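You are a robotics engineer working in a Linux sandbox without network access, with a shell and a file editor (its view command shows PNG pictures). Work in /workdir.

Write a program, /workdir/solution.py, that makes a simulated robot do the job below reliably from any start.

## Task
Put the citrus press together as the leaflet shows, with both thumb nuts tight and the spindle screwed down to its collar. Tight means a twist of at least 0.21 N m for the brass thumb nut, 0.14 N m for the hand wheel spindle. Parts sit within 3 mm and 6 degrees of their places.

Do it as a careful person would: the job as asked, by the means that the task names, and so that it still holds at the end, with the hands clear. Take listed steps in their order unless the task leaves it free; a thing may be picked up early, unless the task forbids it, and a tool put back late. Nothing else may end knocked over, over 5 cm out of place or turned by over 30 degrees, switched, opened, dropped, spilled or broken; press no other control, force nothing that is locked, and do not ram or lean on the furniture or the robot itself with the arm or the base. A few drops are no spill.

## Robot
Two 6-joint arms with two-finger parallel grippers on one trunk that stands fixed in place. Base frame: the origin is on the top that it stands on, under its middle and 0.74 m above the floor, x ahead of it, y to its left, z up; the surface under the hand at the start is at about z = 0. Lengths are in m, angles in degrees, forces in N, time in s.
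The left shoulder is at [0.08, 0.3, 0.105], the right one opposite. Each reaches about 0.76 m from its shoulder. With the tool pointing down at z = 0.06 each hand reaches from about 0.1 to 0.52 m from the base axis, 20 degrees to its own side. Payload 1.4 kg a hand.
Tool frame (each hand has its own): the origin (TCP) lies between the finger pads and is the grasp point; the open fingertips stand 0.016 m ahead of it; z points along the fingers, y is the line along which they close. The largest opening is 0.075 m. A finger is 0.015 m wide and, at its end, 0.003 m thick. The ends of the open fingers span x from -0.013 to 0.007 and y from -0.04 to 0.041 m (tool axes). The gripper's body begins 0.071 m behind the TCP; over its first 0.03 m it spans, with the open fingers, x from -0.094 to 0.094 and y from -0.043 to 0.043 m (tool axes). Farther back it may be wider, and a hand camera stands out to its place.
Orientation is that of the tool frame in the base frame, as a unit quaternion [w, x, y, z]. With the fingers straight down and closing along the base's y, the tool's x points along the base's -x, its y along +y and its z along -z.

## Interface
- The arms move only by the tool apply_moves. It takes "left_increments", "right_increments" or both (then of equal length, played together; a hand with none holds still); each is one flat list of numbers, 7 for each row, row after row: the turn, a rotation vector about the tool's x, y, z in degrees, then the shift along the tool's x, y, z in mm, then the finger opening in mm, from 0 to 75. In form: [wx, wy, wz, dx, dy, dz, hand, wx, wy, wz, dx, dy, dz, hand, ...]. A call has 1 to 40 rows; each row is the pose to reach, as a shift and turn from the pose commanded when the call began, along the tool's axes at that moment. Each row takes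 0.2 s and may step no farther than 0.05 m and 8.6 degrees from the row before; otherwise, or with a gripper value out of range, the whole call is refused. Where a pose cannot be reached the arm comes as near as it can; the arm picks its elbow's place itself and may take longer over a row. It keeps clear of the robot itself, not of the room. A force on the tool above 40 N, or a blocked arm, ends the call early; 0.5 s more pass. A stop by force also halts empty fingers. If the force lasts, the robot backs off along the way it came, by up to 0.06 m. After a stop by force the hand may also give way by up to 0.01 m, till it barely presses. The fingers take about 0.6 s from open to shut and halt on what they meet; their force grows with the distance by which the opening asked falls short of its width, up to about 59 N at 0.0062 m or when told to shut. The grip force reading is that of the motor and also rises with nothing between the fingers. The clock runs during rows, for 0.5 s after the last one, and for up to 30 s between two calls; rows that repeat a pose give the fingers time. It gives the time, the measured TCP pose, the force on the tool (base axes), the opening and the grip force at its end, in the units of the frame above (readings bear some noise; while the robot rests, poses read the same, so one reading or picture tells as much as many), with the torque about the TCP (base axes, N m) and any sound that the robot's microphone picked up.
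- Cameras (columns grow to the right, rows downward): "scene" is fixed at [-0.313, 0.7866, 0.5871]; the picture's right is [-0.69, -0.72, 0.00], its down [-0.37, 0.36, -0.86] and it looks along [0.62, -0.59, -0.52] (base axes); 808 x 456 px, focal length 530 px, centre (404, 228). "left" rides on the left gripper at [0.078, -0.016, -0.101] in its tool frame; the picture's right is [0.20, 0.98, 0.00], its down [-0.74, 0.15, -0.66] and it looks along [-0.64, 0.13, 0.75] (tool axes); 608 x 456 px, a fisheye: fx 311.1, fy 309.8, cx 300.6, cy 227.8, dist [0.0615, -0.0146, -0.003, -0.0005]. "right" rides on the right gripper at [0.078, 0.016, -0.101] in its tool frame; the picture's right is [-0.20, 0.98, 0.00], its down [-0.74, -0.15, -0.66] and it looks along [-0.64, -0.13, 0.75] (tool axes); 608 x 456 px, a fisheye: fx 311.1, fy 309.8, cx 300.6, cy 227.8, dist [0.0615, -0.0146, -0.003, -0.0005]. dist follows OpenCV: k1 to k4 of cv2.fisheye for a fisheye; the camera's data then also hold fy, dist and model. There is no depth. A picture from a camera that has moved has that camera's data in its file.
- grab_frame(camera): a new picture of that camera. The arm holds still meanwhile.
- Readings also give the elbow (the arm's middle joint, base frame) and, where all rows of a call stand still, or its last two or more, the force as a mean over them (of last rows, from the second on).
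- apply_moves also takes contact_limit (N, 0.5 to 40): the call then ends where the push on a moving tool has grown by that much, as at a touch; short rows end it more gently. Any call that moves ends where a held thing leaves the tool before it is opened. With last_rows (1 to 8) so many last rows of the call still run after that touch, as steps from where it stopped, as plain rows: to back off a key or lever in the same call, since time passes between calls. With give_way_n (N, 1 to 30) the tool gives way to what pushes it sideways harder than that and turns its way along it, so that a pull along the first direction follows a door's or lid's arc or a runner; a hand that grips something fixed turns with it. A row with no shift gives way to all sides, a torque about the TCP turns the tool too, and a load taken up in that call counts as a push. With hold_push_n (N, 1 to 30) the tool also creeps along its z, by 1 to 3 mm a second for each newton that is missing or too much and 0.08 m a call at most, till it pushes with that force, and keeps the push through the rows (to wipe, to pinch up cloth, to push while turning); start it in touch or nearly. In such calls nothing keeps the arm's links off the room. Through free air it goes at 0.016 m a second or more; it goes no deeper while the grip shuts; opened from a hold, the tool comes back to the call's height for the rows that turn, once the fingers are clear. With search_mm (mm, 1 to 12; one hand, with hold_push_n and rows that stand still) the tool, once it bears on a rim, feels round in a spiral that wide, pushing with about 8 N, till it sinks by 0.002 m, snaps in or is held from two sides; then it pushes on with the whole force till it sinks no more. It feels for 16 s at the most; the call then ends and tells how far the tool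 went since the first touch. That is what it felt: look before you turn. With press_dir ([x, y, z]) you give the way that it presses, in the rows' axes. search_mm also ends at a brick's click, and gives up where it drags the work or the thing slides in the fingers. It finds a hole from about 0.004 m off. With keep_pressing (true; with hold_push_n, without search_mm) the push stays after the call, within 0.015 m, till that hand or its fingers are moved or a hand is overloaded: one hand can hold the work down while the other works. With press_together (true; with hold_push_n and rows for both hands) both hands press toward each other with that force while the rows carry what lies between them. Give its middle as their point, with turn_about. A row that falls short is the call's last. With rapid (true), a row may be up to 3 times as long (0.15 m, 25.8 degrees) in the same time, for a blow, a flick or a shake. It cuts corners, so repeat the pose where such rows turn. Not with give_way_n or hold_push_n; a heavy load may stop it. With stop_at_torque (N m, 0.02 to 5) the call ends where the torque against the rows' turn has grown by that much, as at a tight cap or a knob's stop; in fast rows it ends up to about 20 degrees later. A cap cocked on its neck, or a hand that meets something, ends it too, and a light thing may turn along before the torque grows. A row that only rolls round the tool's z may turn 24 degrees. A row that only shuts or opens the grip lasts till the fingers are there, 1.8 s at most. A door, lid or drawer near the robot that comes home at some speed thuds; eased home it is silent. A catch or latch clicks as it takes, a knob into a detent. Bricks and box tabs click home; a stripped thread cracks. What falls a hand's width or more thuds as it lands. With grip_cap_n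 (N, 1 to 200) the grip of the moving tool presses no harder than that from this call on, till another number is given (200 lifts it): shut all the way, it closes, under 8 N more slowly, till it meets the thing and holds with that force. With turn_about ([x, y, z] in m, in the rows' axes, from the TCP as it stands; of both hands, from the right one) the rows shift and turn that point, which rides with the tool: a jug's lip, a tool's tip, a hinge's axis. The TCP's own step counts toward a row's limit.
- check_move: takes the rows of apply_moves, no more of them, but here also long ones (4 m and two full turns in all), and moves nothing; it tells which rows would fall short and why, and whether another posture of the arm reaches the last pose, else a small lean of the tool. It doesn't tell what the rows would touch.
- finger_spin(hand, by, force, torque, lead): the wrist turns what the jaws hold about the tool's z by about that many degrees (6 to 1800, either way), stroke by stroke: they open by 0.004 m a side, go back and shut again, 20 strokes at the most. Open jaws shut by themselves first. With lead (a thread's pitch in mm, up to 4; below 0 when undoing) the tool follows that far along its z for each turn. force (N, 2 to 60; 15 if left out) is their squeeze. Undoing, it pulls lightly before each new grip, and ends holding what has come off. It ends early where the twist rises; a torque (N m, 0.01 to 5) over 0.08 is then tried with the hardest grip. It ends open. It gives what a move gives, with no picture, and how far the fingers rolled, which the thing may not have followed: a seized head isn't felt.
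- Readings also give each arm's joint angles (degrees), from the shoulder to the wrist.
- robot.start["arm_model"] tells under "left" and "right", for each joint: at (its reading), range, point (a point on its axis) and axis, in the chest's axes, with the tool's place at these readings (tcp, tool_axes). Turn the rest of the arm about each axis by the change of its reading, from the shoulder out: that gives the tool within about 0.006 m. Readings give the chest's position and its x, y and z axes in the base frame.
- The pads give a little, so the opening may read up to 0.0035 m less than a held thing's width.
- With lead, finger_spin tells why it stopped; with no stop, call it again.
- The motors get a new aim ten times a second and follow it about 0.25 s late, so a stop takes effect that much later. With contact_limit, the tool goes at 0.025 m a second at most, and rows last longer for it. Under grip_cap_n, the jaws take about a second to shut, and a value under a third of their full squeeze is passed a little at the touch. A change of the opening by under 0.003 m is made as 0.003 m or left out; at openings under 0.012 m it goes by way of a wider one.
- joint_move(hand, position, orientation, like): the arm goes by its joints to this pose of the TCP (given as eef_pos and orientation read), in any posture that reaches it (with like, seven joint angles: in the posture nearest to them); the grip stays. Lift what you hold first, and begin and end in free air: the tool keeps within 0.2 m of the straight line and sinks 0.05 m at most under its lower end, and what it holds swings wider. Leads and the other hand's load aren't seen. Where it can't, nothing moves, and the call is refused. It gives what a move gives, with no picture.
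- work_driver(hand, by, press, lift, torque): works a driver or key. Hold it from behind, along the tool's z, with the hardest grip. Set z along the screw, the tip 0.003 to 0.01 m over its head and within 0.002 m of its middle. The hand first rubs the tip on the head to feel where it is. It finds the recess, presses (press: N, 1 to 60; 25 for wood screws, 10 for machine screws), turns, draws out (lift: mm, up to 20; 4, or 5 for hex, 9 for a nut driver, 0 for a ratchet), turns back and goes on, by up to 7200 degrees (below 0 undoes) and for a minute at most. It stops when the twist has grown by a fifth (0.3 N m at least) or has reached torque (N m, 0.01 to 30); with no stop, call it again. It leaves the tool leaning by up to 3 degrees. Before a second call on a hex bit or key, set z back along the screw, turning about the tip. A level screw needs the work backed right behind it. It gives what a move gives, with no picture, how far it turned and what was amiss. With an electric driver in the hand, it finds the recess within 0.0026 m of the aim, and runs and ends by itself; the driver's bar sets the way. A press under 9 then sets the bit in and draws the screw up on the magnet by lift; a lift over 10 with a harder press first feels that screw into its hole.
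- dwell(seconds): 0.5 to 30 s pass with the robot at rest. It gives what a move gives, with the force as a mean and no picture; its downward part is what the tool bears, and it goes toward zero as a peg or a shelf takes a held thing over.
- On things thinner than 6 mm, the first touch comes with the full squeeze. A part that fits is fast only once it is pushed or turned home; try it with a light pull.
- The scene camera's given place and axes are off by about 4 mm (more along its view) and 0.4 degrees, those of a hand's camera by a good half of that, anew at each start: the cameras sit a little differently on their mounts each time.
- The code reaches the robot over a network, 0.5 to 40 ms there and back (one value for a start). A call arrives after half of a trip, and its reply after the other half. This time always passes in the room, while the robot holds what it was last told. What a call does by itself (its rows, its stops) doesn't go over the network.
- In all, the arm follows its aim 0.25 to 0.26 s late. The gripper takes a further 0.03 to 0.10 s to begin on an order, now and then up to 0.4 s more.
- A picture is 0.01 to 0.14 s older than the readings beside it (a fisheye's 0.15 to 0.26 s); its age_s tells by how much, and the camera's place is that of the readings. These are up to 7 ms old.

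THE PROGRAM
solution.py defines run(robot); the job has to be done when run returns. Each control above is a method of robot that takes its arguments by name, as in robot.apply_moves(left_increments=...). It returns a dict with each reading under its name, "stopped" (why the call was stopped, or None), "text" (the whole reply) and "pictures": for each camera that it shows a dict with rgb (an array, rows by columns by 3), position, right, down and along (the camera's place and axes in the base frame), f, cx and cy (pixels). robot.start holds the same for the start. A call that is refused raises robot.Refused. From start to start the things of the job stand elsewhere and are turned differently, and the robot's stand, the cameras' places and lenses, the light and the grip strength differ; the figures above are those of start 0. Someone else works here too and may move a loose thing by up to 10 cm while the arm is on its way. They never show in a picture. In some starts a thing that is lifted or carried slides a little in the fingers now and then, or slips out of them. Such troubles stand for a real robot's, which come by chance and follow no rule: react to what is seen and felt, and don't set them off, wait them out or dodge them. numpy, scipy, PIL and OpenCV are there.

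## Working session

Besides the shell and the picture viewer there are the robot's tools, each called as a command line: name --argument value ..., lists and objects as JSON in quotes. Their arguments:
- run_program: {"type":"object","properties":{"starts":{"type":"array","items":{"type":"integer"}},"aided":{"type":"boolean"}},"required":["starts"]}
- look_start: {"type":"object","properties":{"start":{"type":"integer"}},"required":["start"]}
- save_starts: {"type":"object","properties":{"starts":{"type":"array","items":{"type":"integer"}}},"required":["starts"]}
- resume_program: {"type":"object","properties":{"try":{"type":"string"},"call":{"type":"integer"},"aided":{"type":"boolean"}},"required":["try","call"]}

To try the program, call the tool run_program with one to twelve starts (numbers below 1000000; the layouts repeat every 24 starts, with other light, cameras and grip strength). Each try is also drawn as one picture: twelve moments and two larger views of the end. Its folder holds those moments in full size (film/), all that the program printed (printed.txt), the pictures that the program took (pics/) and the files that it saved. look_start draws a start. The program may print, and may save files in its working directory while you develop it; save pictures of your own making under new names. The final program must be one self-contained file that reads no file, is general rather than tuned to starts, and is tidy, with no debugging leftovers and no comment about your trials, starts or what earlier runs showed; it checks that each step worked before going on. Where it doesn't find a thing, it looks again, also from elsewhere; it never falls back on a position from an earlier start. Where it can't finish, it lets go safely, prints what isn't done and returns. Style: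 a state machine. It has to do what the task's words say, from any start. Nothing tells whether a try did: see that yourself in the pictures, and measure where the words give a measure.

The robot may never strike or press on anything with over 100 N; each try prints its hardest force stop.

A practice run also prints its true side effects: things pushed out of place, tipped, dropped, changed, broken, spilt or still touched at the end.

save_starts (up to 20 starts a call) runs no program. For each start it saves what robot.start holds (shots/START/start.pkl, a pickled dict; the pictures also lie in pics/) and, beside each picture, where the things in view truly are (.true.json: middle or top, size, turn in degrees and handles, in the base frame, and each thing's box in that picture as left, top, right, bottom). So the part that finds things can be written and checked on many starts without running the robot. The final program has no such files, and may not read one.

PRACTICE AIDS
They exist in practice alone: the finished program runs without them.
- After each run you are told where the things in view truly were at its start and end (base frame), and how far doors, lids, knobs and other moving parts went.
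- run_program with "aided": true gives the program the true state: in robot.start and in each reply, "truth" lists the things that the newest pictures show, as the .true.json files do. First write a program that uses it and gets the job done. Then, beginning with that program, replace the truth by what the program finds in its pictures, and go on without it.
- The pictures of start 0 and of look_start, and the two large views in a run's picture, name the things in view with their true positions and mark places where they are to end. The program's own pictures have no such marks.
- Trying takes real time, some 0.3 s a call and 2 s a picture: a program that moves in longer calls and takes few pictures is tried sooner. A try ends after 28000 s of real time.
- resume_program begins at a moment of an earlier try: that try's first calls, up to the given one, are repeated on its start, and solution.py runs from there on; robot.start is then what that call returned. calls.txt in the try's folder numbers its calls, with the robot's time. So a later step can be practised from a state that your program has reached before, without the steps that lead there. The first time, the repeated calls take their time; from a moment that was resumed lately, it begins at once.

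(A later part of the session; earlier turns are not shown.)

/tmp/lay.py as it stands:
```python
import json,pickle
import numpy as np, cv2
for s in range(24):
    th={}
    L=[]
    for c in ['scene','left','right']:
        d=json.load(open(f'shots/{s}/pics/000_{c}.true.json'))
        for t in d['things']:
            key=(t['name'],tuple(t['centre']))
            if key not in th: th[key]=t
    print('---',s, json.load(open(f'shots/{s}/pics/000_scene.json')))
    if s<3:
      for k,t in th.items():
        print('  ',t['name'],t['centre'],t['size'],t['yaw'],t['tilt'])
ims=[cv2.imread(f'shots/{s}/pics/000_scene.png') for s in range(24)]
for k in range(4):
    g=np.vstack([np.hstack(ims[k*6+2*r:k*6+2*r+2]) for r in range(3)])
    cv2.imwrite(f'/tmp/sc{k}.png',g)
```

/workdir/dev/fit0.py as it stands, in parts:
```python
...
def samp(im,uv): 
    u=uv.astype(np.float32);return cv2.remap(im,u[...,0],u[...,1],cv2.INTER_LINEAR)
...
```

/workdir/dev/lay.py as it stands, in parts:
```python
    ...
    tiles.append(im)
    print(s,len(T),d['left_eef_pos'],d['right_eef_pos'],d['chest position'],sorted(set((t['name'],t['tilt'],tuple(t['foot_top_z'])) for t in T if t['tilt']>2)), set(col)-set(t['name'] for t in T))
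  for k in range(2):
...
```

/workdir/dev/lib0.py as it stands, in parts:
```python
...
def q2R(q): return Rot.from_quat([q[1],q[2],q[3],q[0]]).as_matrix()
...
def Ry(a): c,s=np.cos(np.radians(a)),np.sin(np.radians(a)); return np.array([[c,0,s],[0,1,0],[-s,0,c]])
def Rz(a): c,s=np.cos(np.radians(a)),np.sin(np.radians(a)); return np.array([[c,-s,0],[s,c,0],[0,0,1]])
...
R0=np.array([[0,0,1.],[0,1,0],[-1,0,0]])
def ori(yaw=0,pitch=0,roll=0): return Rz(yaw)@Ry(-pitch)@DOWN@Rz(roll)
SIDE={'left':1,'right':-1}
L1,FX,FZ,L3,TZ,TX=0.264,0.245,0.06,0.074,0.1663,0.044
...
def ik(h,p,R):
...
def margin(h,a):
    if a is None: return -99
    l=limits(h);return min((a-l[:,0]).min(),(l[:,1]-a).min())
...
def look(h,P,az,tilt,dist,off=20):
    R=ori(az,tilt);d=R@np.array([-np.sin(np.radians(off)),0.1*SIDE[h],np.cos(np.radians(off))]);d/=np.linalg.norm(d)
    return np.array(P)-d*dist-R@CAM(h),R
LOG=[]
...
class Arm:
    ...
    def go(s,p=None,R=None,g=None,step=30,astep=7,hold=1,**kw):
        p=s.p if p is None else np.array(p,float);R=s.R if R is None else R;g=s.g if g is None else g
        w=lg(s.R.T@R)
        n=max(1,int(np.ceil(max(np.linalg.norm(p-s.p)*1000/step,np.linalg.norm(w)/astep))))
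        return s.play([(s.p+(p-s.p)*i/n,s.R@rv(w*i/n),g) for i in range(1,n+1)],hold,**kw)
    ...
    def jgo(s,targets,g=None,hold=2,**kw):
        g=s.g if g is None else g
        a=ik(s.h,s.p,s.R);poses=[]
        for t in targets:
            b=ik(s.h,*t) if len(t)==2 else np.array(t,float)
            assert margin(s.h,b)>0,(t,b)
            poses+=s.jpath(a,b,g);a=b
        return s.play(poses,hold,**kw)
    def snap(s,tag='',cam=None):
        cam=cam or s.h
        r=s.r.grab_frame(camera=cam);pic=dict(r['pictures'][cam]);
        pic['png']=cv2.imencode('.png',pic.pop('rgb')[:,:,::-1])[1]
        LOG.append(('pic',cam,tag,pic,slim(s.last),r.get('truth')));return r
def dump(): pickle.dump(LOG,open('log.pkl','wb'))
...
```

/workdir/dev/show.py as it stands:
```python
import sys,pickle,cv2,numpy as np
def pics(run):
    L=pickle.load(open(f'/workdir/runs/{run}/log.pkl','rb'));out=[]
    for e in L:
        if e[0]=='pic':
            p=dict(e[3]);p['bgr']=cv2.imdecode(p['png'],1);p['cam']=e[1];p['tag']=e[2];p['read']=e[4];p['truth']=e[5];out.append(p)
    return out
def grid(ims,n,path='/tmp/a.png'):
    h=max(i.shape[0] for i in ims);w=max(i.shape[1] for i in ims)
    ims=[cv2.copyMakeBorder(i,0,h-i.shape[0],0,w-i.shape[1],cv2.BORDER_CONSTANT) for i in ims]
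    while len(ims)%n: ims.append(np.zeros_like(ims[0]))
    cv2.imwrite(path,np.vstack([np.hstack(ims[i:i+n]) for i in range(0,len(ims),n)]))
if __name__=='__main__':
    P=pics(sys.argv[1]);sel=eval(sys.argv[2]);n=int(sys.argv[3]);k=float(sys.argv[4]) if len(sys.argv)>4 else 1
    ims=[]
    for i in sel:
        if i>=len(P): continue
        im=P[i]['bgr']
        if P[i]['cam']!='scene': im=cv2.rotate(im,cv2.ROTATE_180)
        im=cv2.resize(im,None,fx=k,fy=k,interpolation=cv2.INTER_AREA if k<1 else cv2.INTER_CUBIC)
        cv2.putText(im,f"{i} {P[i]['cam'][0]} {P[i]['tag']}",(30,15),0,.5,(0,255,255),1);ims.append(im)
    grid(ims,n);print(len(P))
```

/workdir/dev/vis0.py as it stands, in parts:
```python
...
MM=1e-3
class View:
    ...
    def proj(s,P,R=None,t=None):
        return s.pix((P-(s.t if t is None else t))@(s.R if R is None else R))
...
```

```bash
cd /workdir; cat > dev/t4.py <<'E'
def run(robot):
  try:
    A={h:Arm(robot,h) for h in SIDE}
    for a in A.values(): a.quiet=True
    home={h:[SIDE[h]*15,-20,90,45,0,0] for h in SIDE}
    for h in SIDE: A[h].jgo([[0,-20,95,45,0,0],home[h]])
    A['left'].jgo([(np.array([.42,.24,.33]),ori(0,90))])
    p,R=look('right',[.33,.24,.36],70,65,.29,10);A['right'].jgo([(p,R)]);A['right'].snap('grip')
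    A['left'].jgo([(np.array([.42,.196,.374]),ori(0,90,90))]);A['right'].snap('grip')
    A['left'].jgo([(np.array([.42,.284,.374]),ori(0,90,-90))]);A['right'].snap('grip')
    A['left'].go(g=0,hold=4);A['right'].snap('grip');A['left'].snap('g0')
    A['left'].jgo([(np.array([.36,.22,.33]),ori(-45,90,0))],g=75);A['right'].snap('grip')
    A['right'].jgo([home['right']])
    A['left'].jgo([(np.array([.36,.30,.16]),ori(0,20,0))])
    for h in SIDE:
      if h=='right':A['right'].jgo([(np.array([.36,-.30,.16]),ori(0,10,0))])
      for g in(75,60,45,30,15,0):
        A[h].go(g=g,hold=4);A[h].snap('g%d'%g)
      A[h].jgo([home[h]],g=75)
    P=np.array([.313,.101,.235])
    for az,tilt,d,z in((-45,70,.16,.235),(-45,70,.17,.2),(-20,40,.17,.245),(-60,70,.20,.13)):
        p,R=look('left',[P[0],P[1],z],az,tilt,d);q=ik('left',p,R);print(p,q)
        if margin('left',q)>1: A['left'].jgo([q]);A['left'].snap('post')
  finally: dump()
E
cat dev/lib0.py dev/t4.py > solution.py; python3 - <<'E'
import sys;sys.path.insert(0,'/workdir/dev')
from lib0 import *
print(ik('right',*look('right',[.33,.24,.36],70,65,.29,10)),look('right',[.33,.24,.36],70,65,.29,10)[0])
for p,R in(([.42,.24,.33],ori(0,90)),([.42,.196,.374],ori(0,90,90)),([.42,.284,.374],ori(0,90,-90)),([.36,.22,.33],ori(-45,90,0))): print(ik('left',np.array(p),R))
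for az,tilt,d,z in((-45,70,.16,.235),(-45,70,.17,.2),(-20,40,.17,.245),(-60,70,.20,.13)):
    p,R=look('left',[.313,.101,z],az,tilt,d);print(p,ik('left',p,R))
E
```

```text
None [0.2652 0.0995 0.4627]
[-17.2108 -31.8837 125.4067  -3.5229  17.2108  -0.    ]
[-37.3823 -22.5429 120.5765  -8.0336  37.3823  90.    ]
[  8.2253 -33.509  126.0968  -2.5878  -8.2253 -90.    ]
[ 11.6449 -35.691  126.9539  -1.2628 -56.6449   0.    ]
[0.2865 0.1277 0.2738] [-29.7937 -41.9138 123.1481  29.431  -14.2691   5.3112]
[0.2787 0.134  0.2388] [-29.0988 -46.9869 132.7165  24.9996 -14.9192   5.565 ]
[0.2922 0.1076 0.3023] [-45.6857  -7.2674  74.492   75.6794  16.177  -20.2256]
[0.2709 0.1661 0.1688] [ -4.7265 -46.9419 145.7958  23.7217 -50.5623  26.2642]
```

```bash
cd /workdir; python3 - <<'E'
import sys;sys.path.insert(0,'/workdir/dev')
from lib0 import *
for az,t in((70,80),(60,85),(65,75)):
  a=look('right',[.33,.24,.35],az,t,.29,10);print(ik('right',*a),a[0])
E
sed -i "s/look('right',\[.33,.24,.36\],70,65,.29,10)/look('right',[.33,.24,.35],70,80,.29,10)/" dev/t4.py; cat dev/lib0.py dev/t4.py > solution.py
```

```text
[58.1668 -7.8817 81.1218 26.9725 11.6508 -2.0836] [0.2579 0.0794 0.4093]
[ 70.6482 -13.4205  94.6026  13.9051 -10.6072   0.9388] [0.2288 0.0905 0.3938]
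[64.2685 -0.4035 64.779  40.6256  0.7066 -0.1893] [0.2466 0.0916 0.4244]
```

run_program --starts '[0]'

```text
start 0: the program ran to its end; ended at 72 s after 51 calls; force stops 0; side effects: none; picture: runs/006_start0/film.png
truly, at the start (base frame, m): press base middle [0.307, 0.029, 0.121], turned -95.0 degrees; steel juice cup middle [0.166, 0.151, 0.025], turned 4.0 degrees; yellow pulp sieve middle [0.282, 0.266, 0.013], turned -61.0 degrees; funnel cradle middle [0.167, 0.446, 0.006], turned -10.0 degrees; press funnel middle [0.138, -0.082, 0.022], turned -130.0 degrees; orange reamer cone middle [0.458, 0.072, 0.021], turned -145.0 degrees; press dome middle [0.346, -0.336, 0.029], turned 41.0 degrees; green yoke middle [0.417, 0.273, 0.007], turned -109.0 degrees; long black sleeve middle [0.419, -0.08, 0.055], turned -89.0 degrees; long black sleeve middle [0.42, -0.132, 0.055], turned -89.0 degrees; hand wheel spindle middle [0.22, -0.296, 0.016], turned -31.0 degrees; brass thumb nut middle [0.125, 0.09, 0.008], turned 0.0 degrees; brass thumb nut middle [0.589, 0.008, 0.008], turned 73.0 degrees; beech peg board middle [0.42, -0.142, 0.025], turned -89.0 degrees; leaflet middle [0.585, 0.399, 0.133], turned -93.0 degrees
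truly, at the end (base frame, m): press base middle [0.307, 0.029, 0.121], turned -95.0 degrees; steel juice cup middle [0.166, 0.151, 0.025], turned 4.0 degrees; yellow pulp sieve middle [0.282, 0.266, 0.013], turned -61.0 degrees; funnel cradle middle [0.167, 0.446, 0.006], turned -10.0 degrees; press funnel middle [0.138, -0.082, 0.022], turned -130.0 degrees; orange reamer cone middle [0.458, 0.072, 0.021], turned -145.0 degrees; press dome middle [0.346, -0.336, 0.029], turned 41.0 degrees; green yoke middle [0.417, 0.273, 0.007], turned -109.0 degrees; long black sleeve middle [0.419, -0.08, 0.055], turned -89.0 degrees; long black sleeve middle [0.42, -0.132, 0.055], turned -89.0 degrees; hand wheel spindle middle [0.22, -0.296, 0.016], turned -31.0 degrees; brass thumb nut middle [0.589, 0.008, 0.008], turned 73.0 degrees; beech peg board middle [0.42, -0.142, 0.025], turned -89.0 degrees; leaflet middle [0.585, 0.399, 0.133], turned -93.0 degrees
[0.2865 0.1277 0.2738] [-29.7937 -41.9138 123.1481  29.431  -14.2691   5.3112]
[0.2787 0.134  0.2388] [-29.0988 -46.9869 132.7165  24.9996 -14.9192   5.565 ]
[0.2922 0.1076 0.3023] [-45.6857  -7.2674  74.492   75.6794  16.177  -20.2256]
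[0.2709 0.1661 0.1688] [ -4.7265 -46.9419 145.7958  23.7217 -50.5623  26.2642]
```

```bash
cd /workdir; python3 dev/show.py $(ls runs | tail -1) '[0,1,2,3,5,4]' 3 1
```

```text
22
```

View /tmp/a.png

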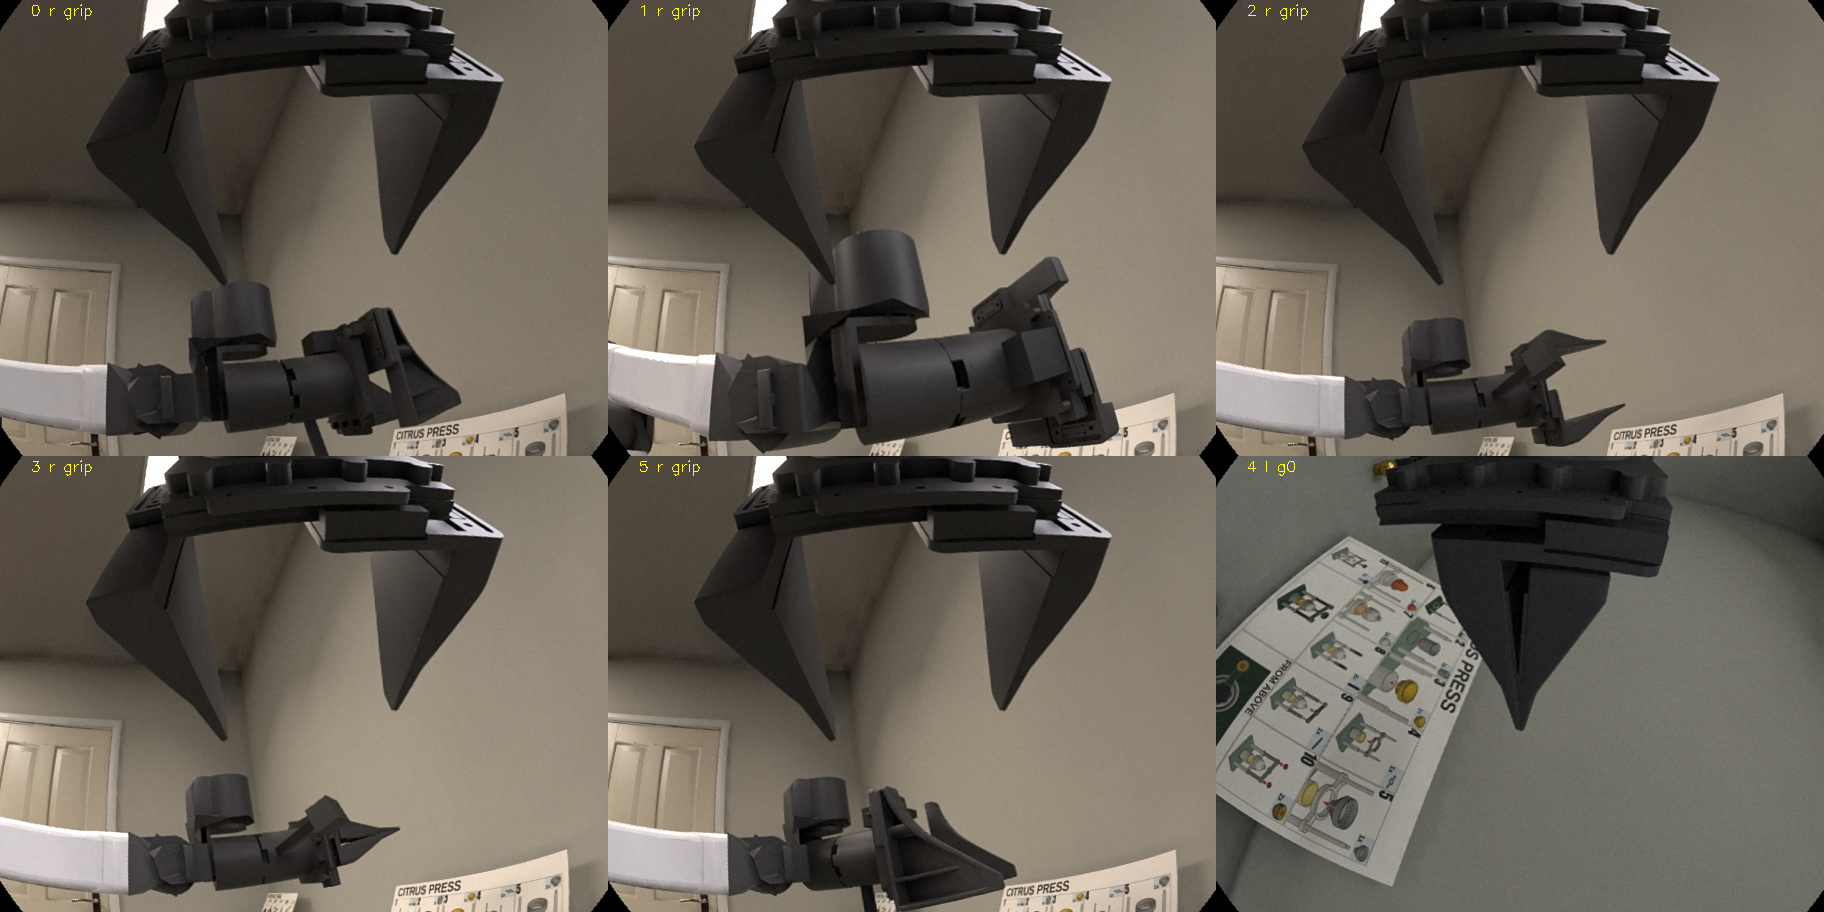

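```bash
cd /workdir; cat > /tmp/o.py <<'E'
import sys;sys.path.insert(0,'/workdir/dev')
from fit0 import *
L=pickle.load(open('/workdir/runs/006_start0/log.pkl','rb'));P=pics('006_start0')
def rect(v,p,R,ax,ay,off,xr,yr,k=3):
    a,b=np.meshgrid(np.arange(*xr,1/k),np.arange(*yr,1/k));X=(a[...,None]*ax+b[...,None]*ay+off)*MM
    im=samp(v.bgr,v.proj(X@R.T+p));im=np.clip(im.astype(float)*1.8,0,255).astype(np.uint8)
    for x in range(xr[0],xr[1],20):
        cv2.line(im,((x-xr[0])*k,0),((x-xr[0])*k,9999),(0,150,0),1);cv2.putText(im,str(x),((x-xr[0])*k,12),0,.4,(0,0,255))
    for y in range(yr[0],yr[1],20):
        cv2.line(im,(0,(y-yr[0])*k),(9999,(y-yr[0])*k),(0,150,0),1);cv2.putText(im,str(y),(0,(y-yr[0])*k),0,.4,(0,0,255))
    return im
E=np.eye(3);ims=[]
for i,ay,off in((0,E[0],-40*E[1]),(2,E[1],0*E[0])):
    v=View(P[i]);r=v.read;p=np.array(r['left_eef_pos']);R=q2R(r['left_orientation']);v.R=Rz(75)@Ry(2.6)@Rz(-75)@v.R
    ims.append(rect(v,p,R,E[2],ay,off,(-240,40),(-140,80) if i==0 else (-80,140)))
a=np.hstack(ims)
c=[cv2.resize(cv2.rotate(P[i]['bgr'],cv2.ROTATE_180)[230:456,220:400],None,fx=2.3,fy=2.3,interpolation=cv2.INTER_CUBIC) for i in(18,19,20,21)]
grid([a,np.hstack(c)],1)
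E
python3 /tmp/o.py
```

```text
(no output)
```

View /tmp/a.png

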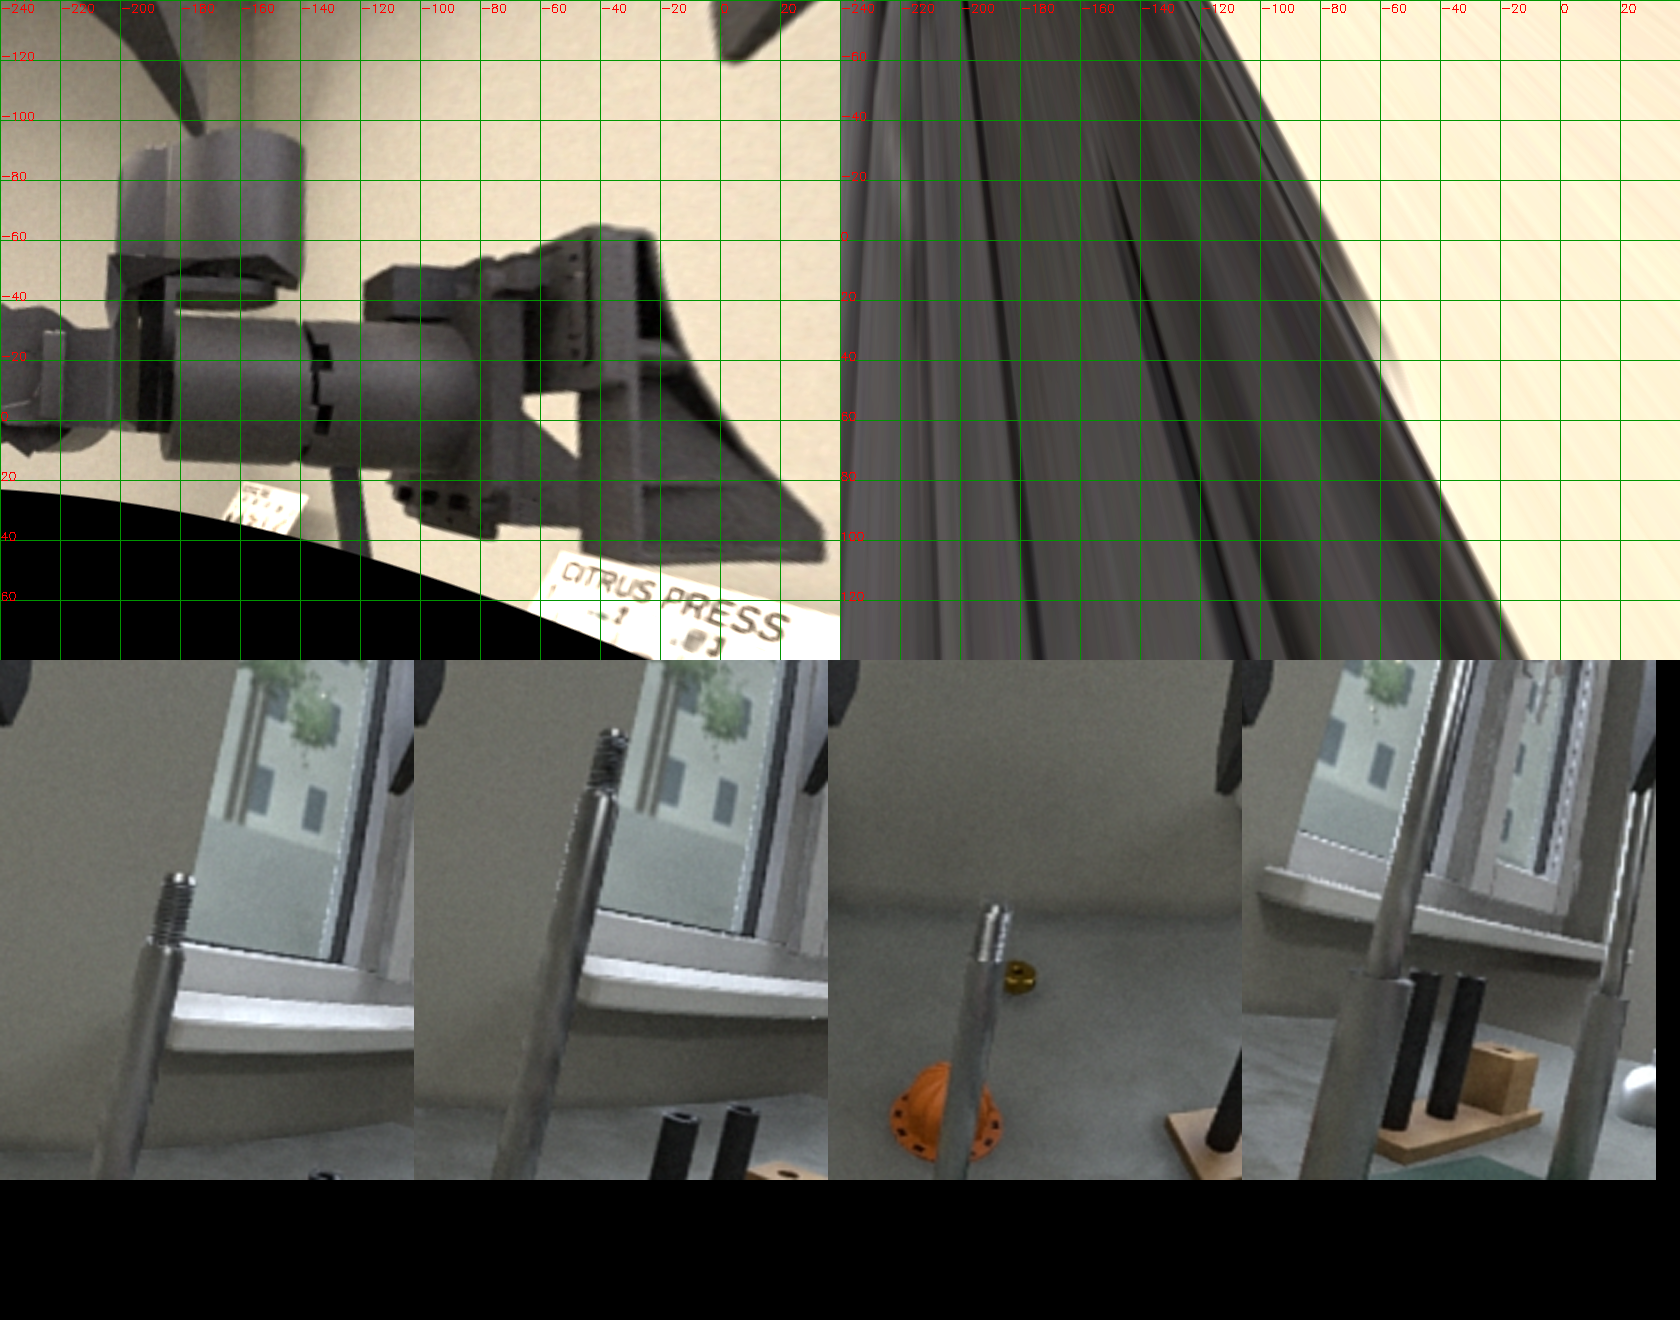

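```bash
cd /workdir
cat > dev/plan0.py <<'E'
def rots(axis,deg):
    a=np.radians(deg);c,s=np.cos(a),np.sin(a);R=np.zeros(np.shape(a)+(3,3));i,j=(axis+1)%3,(axis+2)%3
    R[...,axis,axis]=1;R[...,i,i]=c;R[...,j,j]=c;R[...,i,j]=-s;R[...,j,i]=s;return R
def hand_spheres(h,g):
    S=[]
    for s in(1,-1):
        for x,z,r in((1,11,5),(0,3,6),(-2,-8,8),(-14,-8,8),(-3,-22,10),(-18,-22,10),(-33,-22,10),(-5,-42,13),(-25,-42,13),(-45,-42,13),(-65,-45,13),(-85,-48,12)):
            S.append((x,s*(g/2+r*.7),z,r))
    S+=[(x,y,-78,24) for x in(-14,-44,-74) for y in(-24,24)]
    S+=[(-44,0,z,33) for z in(-110,-140,-170)]+[(83,-16*SIDE[h],-107,20),(50,-10*SIDE[h],-114,13),(25,-6*SIDE[h],-118,13),(0,0,-120,13)]
    return np.array(S)*1e-3
def spheres(h,Q,g=75,extra=None):
    Q=np.atleast_2d(Q);A=rots(2,Q[:,0]);S=np.array([.06,.3*SIDE[h],.105])+A[:,:,0]*.02
    B=A@rots(1,Q[:,1]);E=S+B[:,:,2]*L1;C=B@rots(1,Q[:,2]-90);P=E+C@[FX,0,FZ];D=C@rots(1,Q[:,3]);W=P+D[:,:,0]*L3
    R=D@rots(2,Q[:,4])@rots(0,Q[:,5])@R0;p=W+R@[TX,0,TZ]
    H=hand_spheres(h,g)
    if extra is not None: H=np.vstack([extra,H])
    X=[p[:,None]+np.einsum('nij,kj->nki',R,H[:,:3])];r=list(H[:,3])
    for o,F,v,rad in[(W,D,(0,0,.065),.037),(W,D,(-.035,0,.045),.03),(P,D,(0,0,0),.04)]+[(E,C,(x,0,.06),.038) for x in(.2,.16,.12,.08)]+[(E,C,(.03,0,.04),.055),(E,C,(0,0,0),.055)]+[(S,B,(0,0,z),.042) for z in(.2,.15,.1,.05)]:
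        X.append((o+F@np.array(v))[:,None]);r.append(rad)
    return np.concatenate(X,1),np.array(r),len(H)
class World:
    def __init__(s): s.cyl=[(0,0,.05,.11),(-.03,0,.035,.25),(-.08,0,.04,.45)]+[(.06,y,.05,.15) for y in(.3,-.3)];s.box=[]
    def truth(s,T,skip=()):
        for t in T:
            if t['name'] in skip: continue
            c=t['centre'];sx,sy,sz=t['size'];u=Rz(t['yaw'])[:2,0]
            if t['name']=='press base':
                s.box.append((c[0],c[1],t['yaw'],.095,.06,.018))
                for k in(1,-1): s.cyl.append((*(c[:2]+k*.072*u),.008,.242))
            elif t['name']=='hand wheel spindle': s.cyl.append((c[0],c[1],.045,.05))
            elif abs(sx-sy)<.002: s.cyl.append((c[0],c[1],sx/2,t['foot_top_z'][1]))
            else: s.box.append((c[0],c[1],t['yaw'],sx/2,sy/2,t['foot_top_z'][1]))
            if t['name']=='leaflet': s.box.append((*(c[:2]+.6*Rz(t['yaw'])[:2,1]),t['yaw'],2,.48,2))
        return s
    def dist(s,X):
        d=X[...,2].copy()
        for x,y,r,z in s.cyl:
            a=np.hypot(X[...,0]-x,X[...,1]-y)-r;b=X[...,2]-z;d=np.minimum(d,np.hypot(np.maximum(a,0),np.maximum(b,0))+np.minimum(np.maximum(a,b),0))
        for x,y,yaw,hx,hy,z in s.box:
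            q=np.abs((X[...,:2]-[x,y])@Rz(yaw)[:2,:2])-[hx,hy];b=X[...,2]-z
            d=np.minimum(d,np.sqrt((np.maximum(q,0)**2).sum(-1)+np.maximum(b,0)**2)+np.minimum(np.maximum(q.max(-1),b),0))
        return d
    def clear(s,h,Q,g=75,other=None,extra=None):
        X,r,n=spheres(h,Q,g,extra);d=(s.dist(X[:,:-4])-r[:-4]).min(1)
        d=np.minimum(d,(np.linalg.norm(X[:,:n,None]-X[:,None,-4:],axis=-1)-r[:n,None]-r[-4:]).min((1,2))+.01)
        if other is not None:
            Y,ro,_=other;d=np.minimum(d,(np.linalg.norm(X[:,::2,None]-Y[0][None,None,::2],axis=-1)-r[::2,None]-ro[::2]).min((1,2))-.02)
        return d
def route(free,h,a,b,rng):
    def ok(u,v):
        n=int(np.abs(u-v).max()/2.5)+2;return free(u+np.linspace(0,1,n)[:,None]*(v-u)).all()
    if ok(a,b): return [b]
    def high(q,k): return q+k*(np.array([q[0],-20,85,55,0,0])-q)
    for k in(.3,.6,1):
        if ok(a,high(a,k)) and ok(high(a,k),high(b,k)) and ok(high(b,k),b): return [high(a,k),high(b,k),b]
E
cat > dev/t5.py <<'E'
def run(robot):
  try:
    A={h:Arm(robot,h) for h in SIDE}
    for a in A.values(): a.quiet=True
    T=robot.start['truth'];rng=np.random.default_rng(int(robot.start['left_eef_pos'][2]*1e4))
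    W=World().truth(T);B=np.array([t for t in T if t['name']=='press base'][0]['centre'])
    parts=[t for t in T if t['name'] not in('leaflet','gold top knob')]
    home={h:np.array([SIDE[h]*25,-25,90,55,0,0.]) for h in SIDE}
    for h in SIDE: A[h].jgo([[ik(h,A[h].p,A[h].R)[0],-20,90,55,0,0],home[h]])
    for h in SIDE:
        o='left' if h=='right' else 'right';other=spheres(o,home[o]);n=0
        free=lambda Q:W.clear(h,Q,other=other)>.02
        for k in range(20000):
            if n%3<2: tgt=B+[0,0,rng.uniform(-.12,.03)];dist=rng.uniform(.17,.36)
            else: tgt=np.array(parts[rng.integers(len(parts))]['centre']);dist=rng.uniform(.14,.22)
            az=np.degrees(np.arctan2(tgt[1]-.3*SIDE[h],tgt[0]-.06))+rng.uniform(-100,100)
            p,R=look(h,tgt,az,rng.uniform(-5,65),dist,rng.uniform(12,25));R=R@Rz(rng.uniform(-15,15));q=ik(h,p,R)
            if margin(h,q)<4 or not free(q)[0]: continue
            path=route(free,h,ik(h,A[h].p,A[h].R),q,rng)
            if path is None: continue
            A[h].jgo(path);A[h].snap('cal');n+=1
            if n%4==0:
                for j in(1,-1):
                    d=np.array([2,2,2,3,3,3])*j
                    if margin(h,q+d)>1 and W.clear(h,q+d)[0]>.012: A[h].jgo([q+d,q]);A[h].snap('back%d'%j)
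            if n==24: break
        A[h].jgo(route(free,h,ik(h,A[h].p,A[h].R),home[h],rng) or [home[h]])
  finally: dump()
E
cat dev/lib0.py dev/plan0.py dev/t5.py > solution.py
```

```text
(no output)
```

run_program --starts '[0,2,7,13,26,22]' --aided true

```text
start 0: the program ran to its end; ended at 251 s after 143 calls; force stops 0; side effects: none; picture: runs/007_start0/film.png
truly, at the start (base frame, m): press base middle [0.307, 0.029, 0.121], turned -95.0 degrees; steel juice cup middle [0.166, 0.151, 0.025], turned 4.0 degrees; yellow pulp sieve middle [0.282, 0.266, 0.013], turned -61.0 degrees; funnel cradle middle [0.167, 0.446, 0.006], turned -10.0 degrees; press funnel middle [0.138, -0.082, 0.022], turned -130.0 degrees; orange reamer cone middle [0.458, 0.072, 0.021], turned -145.0 degrees; press dome middle [0.346, -0.336, 0.029], turned 41.0 degrees; green yoke middle [0.417, 0.273, 0.007], turned -109.0 degrees; long black sleeve middle [0.419, -0.08, 0.055], turned -89.0 degrees; long black sleeve middle [0.42, -0.132, 0.055], turned -89.0 degrees; hand wheel spindle middle [0.22, -0.296, 0.016], turned -31.0 degrees; brass thumb nut middle [0.125, 0.09, 0.008], turned 0.0 degrees; brass thumb nut middle [0.589, 0.008, 0.008], turned 73.0 degrees; beech peg board middle [0.42, -0.142, 0.025], turned -89.0 degrees; leaflet middle [0.585, 0.399, 0.133], turned -93.0 degrees
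truly, at the end (base frame, m): press base middle [0.307, 0.029, 0.121], turned -95.0 degrees; yellow pulp sieve middle [0.282, 0.266, 0.013], turned -61.0 degrees; funnel cradle middle [0.167, 0.446, 0.006], turned -10.0 degrees; press funnel middle [0.138, -0.082, 0.022], turned -130.0 degrees; orange reamer cone middle [0.458, 0.072, 0.021], turned -145.0 degrees; green yoke middle [0.417, 0.273, 0.007], turned -109.0 degrees; long black sleeve middle [0.419, -0.08, 0.055], turned -89.0 degrees; long black sleeve middle [0.42, -0.132, 0.055], turned -89.0 degrees; hand wheel spindle middle [0.22, -0.296, 0.016], turned -31.0 degrees; brass thumb nut middle [0.125, 0.09, 0.008], turned 0.0 degrees; brass thumb nut middle [0.589, 0.008, 0.008], turned 73.0 degrees; leaflet middle [0.585, 0.399, 0.133], turned -93.0 degrees; beech peg board middle [0.42, -0.142, 0.025], turned -89.0 degrees

start 2: the program ran to its end; ended at 193 s after 142 calls; force stops 0; side effects: none; picture: runs/007_start2/film.png
truly, at the start (base frame, m): press base middle [0.246, 0.007, 0.121], turned -180.0 degrees; steel juice cup middle [0.187, 0.243, 0.025], turned -99.0 degrees; yellow pulp sieve middle [0.201, 0.368, 0.013], turned 15.0 degrees; funnel cradle middle [0.32, 0.323, 0.006], turned -88.0 degrees; press funnel middle [0.292, -0.126, 0.022], turned -63.0 degrees; orange reamer cone middle [0.014, -0.126, 0.021], turned 92.0 degrees; press dome middle [0.247, -0.274, 0.029], turned 121.0 degrees; green yoke middle [0.426, 0.382, 0.007], turned 97.0 degrees; long black sleeve middle [0.404, -0.034, 0.055], turned -95.0 degrees; long black sleeve middle [0.4, -0.086, 0.055], turned -95.0 degrees; hand wheel spindle middle [0.463, 0.098, 0.016],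 turned 85.0 degrees; brass thumb nut middle [0.269, 0.105, 0.008], turned -91.0 degrees; brass thumb nut middle [0.498, 0.0, 0.008], turned 57.0 degrees; leaflet middle [0.569, 0.351, 0.133], turned -91.0 degrees; beech peg board middle [0.399, -0.096, 0.025], turned -95.0 degrees
truly, at the end (base frame, m): press base middle [0.246, 0.007, 0.121], turned -180.0 degrees; steel juice cup middle [0.187, 0.243, 0.025], turned -99.0 degrees; yellow pulp sieve middle [0.201, 0.368, 0.013], turned 15.0 degrees; funnel cradle middle [0.32, 0.323, 0.006], turned -88.0 degrees; press funnel middle [0.292, -0.126, 0.022], turned -63.0 degrees; orange reamer cone middle [0.014, -0.126, 0.021], turned 92.0 degrees; press dome middle [0.247, -0.274, 0.029], turned 121.0 degrees; green yoke middle [0.426, 0.382, 0.007], turned 97.0 degrees; long black sleeve middle [0.404, -0.034, 0.055], turned -95.0 degrees; long black sleeve middle [0.4, -0.086, 0.055], turned -95.0 degrees; hand wheel spindle middle [0.463, 0.098, 0.016], turned 85.0 degrees; brass thumb nut middle [0.269, 0.105, 0.008], turned -91.0 degrees; brass thumb nut middle [0.498, 0.0, 0.008], turned 57.0 degrees; leaflet middle [0.569, 0.351, 0.133], turned -91.0 degrees
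!! None ["row 13 (row 13: the arm would meet the robot's body; short by 0.014 m and 6.0 degrees)"]

start 7: the program ran to its end; ended at 246 s after 146 calls; force stops 0; side effects: none; picture: runs/007_start7/film.png
truly, at the start (base frame, m): press base middle [0.311, 0.098, 0.121], turned -89.0 degrees; steel juice cup middle [0.19, 0.216, 0.025], turned 135.0 degrees; yellow pulp sieve middle [0.199, 0.473, 0.013], turned 37.0 degrees; funnel cradle middle [0.353, 0.351, 0.006], turned -92.0 degrees; press funnel middle [0.543, -0.075, 0.022], turned -45.0 degrees; orange reamer cone middle [0.122, 0.061, 0.021], turned -85.0 degrees; press dome middle [0.277, -0.399, 0.029], turned 151.0 degrees; green yoke middle [0.451, 0.444, 0.007], turned 93.0 degrees; long black sleeve middle [0.364, -0.131, 0.055], turned -80.0 degrees; long black sleeve middle [0.373, -0.182, 0.055], turned -80.0 degrees; hand wheel spindle middle [0.44, 0.041, 0.016], turned -11.0 degrees; brass thumb nut middle [0.213, 0.036, 0.008], turned -8.0 degrees; brass thumb nut middle [0.232, -0.269, 0.008], turned 24.0 degrees; beech peg board middle [0.374, -0.192, 0.025], turned -80.0 degrees; leaflet middle [0.587, 0.355, 0.133], turned -90.0 degrees
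truly, at the end (base frame, m): press base middle [0.311, 0.098, 0.121], turned -89.0 degrees; steel juice cup middle [0.19, 0.216, 0.025], turned 135.0 degrees; yellow pulp sieve middle [0.199, 0.473, 0.013], turned 37.0 degrees; funnel cradle middle [0.353, 0.351, 0.006], turned -92.0 degrees; press funnel middle [0.543, -0.075, 0.022], turned -45.0 degrees; orange reamer cone middle [0.122, 0.061, 0.021], turned -85.0 degrees; press dome middle [0.277, -0.399, 0.029], turned 151.0 degrees; green yoke middle [0.451, 0.444, 0.007], turned 93.0 degrees; long black sleeve middle [0.364, -0.131, 0.055], turned -80.0 degrees; long black sleeve middle [0.373, -0.182, 0.055], turned -80.0 degrees; hand wheel spindle middle [0.44, 0.041, 0.016], turned -11.0 degrees; brass thumb nut middle [0.213, 0.036, 0.008], turned -8.0 degrees; brass thumb nut middle [0.232, -0.269, 0.008], turned 24.0 degrees; leaflet middle [0.587, 0.355, 0.133], turned -90.0 degrees; beech peg board middle [0.374, -0.192, 0.025], turned -80.0 degrees

start 13: the program ran to its end; ended at 244 s after 143 calls; force stops 0; side effects: none; picture: runs/007_start13/film.png
truly, at the start (base frame, m): press base middle [0.27, 0.122, 0.121], turned -91.0 degrees; steel juice cup middle [0.264, 0.296, 0.025], turned 30.0 degrees; yellow pulp sieve middle [0.168, 0.388, 0.013], turned 4.0 degrees; funnel cradle middle [0.277, 0.499, 0.006], turned -94.0 degrees; press funnel middle [0.248, -0.096, 0.022], turned -163.0 degrees; orange reamer cone middle [0.034, -0.117, 0.021], turned -149.0 degrees; press dome middle [0.345, -0.259, 0.029], turned -106.0 degrees; green yoke middle [0.375, 0.452, 0.007], turned 90.0 degrees; long black sleeve middle [0.425, -0.01, 0.055], turned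 -67.0 degrees; long black sleeve middle [0.445, -0.058, 0.055], turned -67.0 degrees; hand wheel spindle middle [0.13, 0.047, 0.016], turned 127.0 degrees; brass thumb nut middle [0.396, 0.094, 0.008], turned -158.0 degrees; brass thumb nut middle [0.248, -0.303, 0.008], turned -48.0 degrees; leaflet middle [0.546, 0.431, 0.133], turned -90.0 degrees; beech peg board middle [0.449, -0.067, 0.025], turned -67.0 degrees
truly, at the end (base frame, m): press base middle [0.27, 0.122, 0.121], turned -91.0 degrees; steel juice cup middle [0.264, 0.296, 0.025], turned 30.0 degrees; yellow pulp sieve middle [0.168, 0.388, 0.013], turned 4.0 degrees; funnel cradle middle [0.277, 0.499, 0.006], turned -94.0 degrees; press funnel middle [0.248, -0.096, 0.022], turned -163.0 degrees; orange reamer cone middle [0.034, -0.117, 0.021], turned -149.0 degrees; press dome middle [0.345, -0.259, 0.029], turned -106.0 degrees; green yoke middle [0.375, 0.452, 0.007], turned 90.0 degrees; hand wheel spindle middle [0.13, 0.047, 0.016], turned 127.0 degrees; brass thumb nut middle [0.396, 0.094, 0.008], turned -158.0 degrees; brass thumb nut middle [0.248, -0.303, 0.008], turned -48.0 degrees; leaflet middle [0.546, 0.431, 0.133], turned -90.0 degrees

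start 26: the program ran to its end; ended at 245 s after 144 calls; force stops 0; side effects: none; picture: runs/007_start26/film.png
truly, at the start (base frame, m): press base middle [0.246, 0.007, 0.121], turned -180.0 degrees; steel juice cup middle [0.187, 0.243, 0.025], turned -99.0 degrees; yellow pulp sieve middle [0.201, 0.368, 0.013], turned 15.0 degrees; funnel cradle middle [0.32, 0.323, 0.006], turned -88.0 degrees; press funnel middle [0.292, -0.126, 0.022], turned -63.0 degrees; press dome middle [0.247, -0.274, 0.029], turned 121.0 degrees; green yoke middle [0.426, 0.382, 0.007], turned 97.0 degrees; long black sleeve middle [0.404, -0.034, 0.055], turned -95.0 degrees; long black sleeve middle [0.4, -0.086, 0.055], turned -95.0 degrees; hand wheel spindle middle [0.463, 0.098, 0.016], turned 85.0 degrees; brass thumb nut middle [0.269, 0.105, 0.008], turned -91.0 degrees; brass thumb nut middle [0.498, 0.0, 0.008], turned 57.0 degrees; leaflet middle [0.569, 0.351, 0.133], turned -91.0 degrees; beech peg board middle [0.399, -0.096, 0.025], turned -95.0 degrees
truly, at the end (base frame, m): press base middle [0.246, 0.007, 0.121], turned -180.0 degrees; steel juice cup middle [0.187, 0.243, 0.025], turned -99.0 degrees; yellow pulp sieve middle [0.201, 0.368, 0.013], turned 15.0 degrees; funnel cradle middle [0.32, 0.323, 0.006], turned -88.0 degrees; press funnel middle [0.292, -0.126, 0.022], turned -63.0 degrees; press dome middle [0.247, -0.274, 0.029], turned 121.0 degrees; green yoke middle [0.426, 0.382, 0.007], turned 97.0 degrees; long black sleeve middle [0.404, -0.034, 0.055], turned -95.0 degrees; long black sleeve middle [0.4, -0.086, 0.055], turned -95.0 degrees; hand wheel spindle middle [0.463, 0.098, 0.016], turned 85.0 degrees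; brass thumb nut middle [0.269, 0.105, 0.008], turned -91.0 degrees; leaflet middle [0.569, 0.351, 0.133], turned -91.0 degrees

start 22: the program ran to its end; ended at 212 s after 142 calls; force stops 0; side effects: none; picture: runs/007_start22/film.png
truly, at the start (base frame, m): press base middle [0.237, 0.174, 0.121], turned -180.0 degrees; steel juice cup middle [0.494, 0.089, 0.025], turned -140.0 degrees; yellow pulp sieve middle [0.179, 0.435, 0.013], turned 149.0 degrees; funnel cradle middle [0.329, 0.367, 0.006], turned -81.0 degrees; press funnel middle [0.27, -0.05, 0.022], turned 104.0 degrees; orange reamer cone middle [0.093, -0.071, 0.021], turned 8.0 degrees; press dome middle [0.343, -0.257, 0.029], turned -179.0 degrees; green yoke middle [0.421, 0.455, 0.007], turned -94.0 degrees; long black sleeve middle [0.363, 0.033, 0.055], turned -77.0 degrees; long black sleeve middle [0.375, -0.018, 0.055], turned -77.0 degrees; hand wheel spindle middle [0.241, -0.269, 0.016], turned -58.0 degrees; brass thumb nut middle [0.252, 0.063, 0.008], turned 33.0 degrees; brass thumb nut middle [0.425, -0.217, 0.008], turned -103.0 degrees; leaflet middle [0.572, 0.505, 0.133], turned -89.0 degrees; beech peg board middle [0.377, -0.028, 0.025], turned -77.0 degrees
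truly, at the end (base frame, m): press base middle [0.237, 0.174, 0.121], turned -180.0 degrees; steel juice cup middle [0.494, 0.089, 0.025], turned -140.0 degrees; yellow pulp sieve middle [0.179, 0.435, 0.013], turned 149.0 degrees; funnel cradle middle [0.329, 0.367, 0.006], turned -81.0 degrees; press funnel middle [0.27, -0.05, 0.022], turned 104.0 degrees; orange reamer cone middle [0.153, -0.026, 0.021], turned 5.0 degrees; press dome middle [0.343, -0.257, 0.029], turned -179.0 degrees; green yoke middle [0.421, 0.455, 0.007], turned -94.0 degrees; long black sleeve middle [0.363, 0.033, 0.055], turned -77.0 degrees; long black sleeve middle [0.375, -0.018, 0.055], turned -77.0 degrees; hand wheel spindle middle [0.241, -0.269, 0.016], turned -58.0 degrees; brass thumb nut middle [0.252, 0.063, 0.008], turned 33.0 degrees; brass thumb nut middle [0.425, -0.217, 0.008], turned -103.0 degrees; leaflet middle [0.572, 0.505, 0.133], turned -89.0 degrees
```

```bash
cd /workdir; ls -la --time-style=full-iso runs/007*/log.pkl
```

```text
-rw-r--r-- 1 agent agent 28548352 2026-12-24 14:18:32.206261242 +0000 runs/007_start0/log.pkl
-rw-r--r-- 1 agent agent 27675085 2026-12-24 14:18:06.266260148 +0000 runs/007_start13/log.pkl
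-rw-r--r-- 1 agent agent 27978188 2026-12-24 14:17:37.586258938 +0000 runs/007_start2/log.pkl
-rw-r--r-- 1 agent agent 28617128 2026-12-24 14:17:40.670259068 +0000 runs/007_start22/log.pkl
-rw-r--r-- 1 agent agent 26390012 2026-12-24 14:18:15.990260558 +0000 runs/007_start26/log.pkl
-rw-r--r-- 1 agent agent 26623471 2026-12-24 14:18:05.874260131 +0000 runs/007_start7/log.pkl
```

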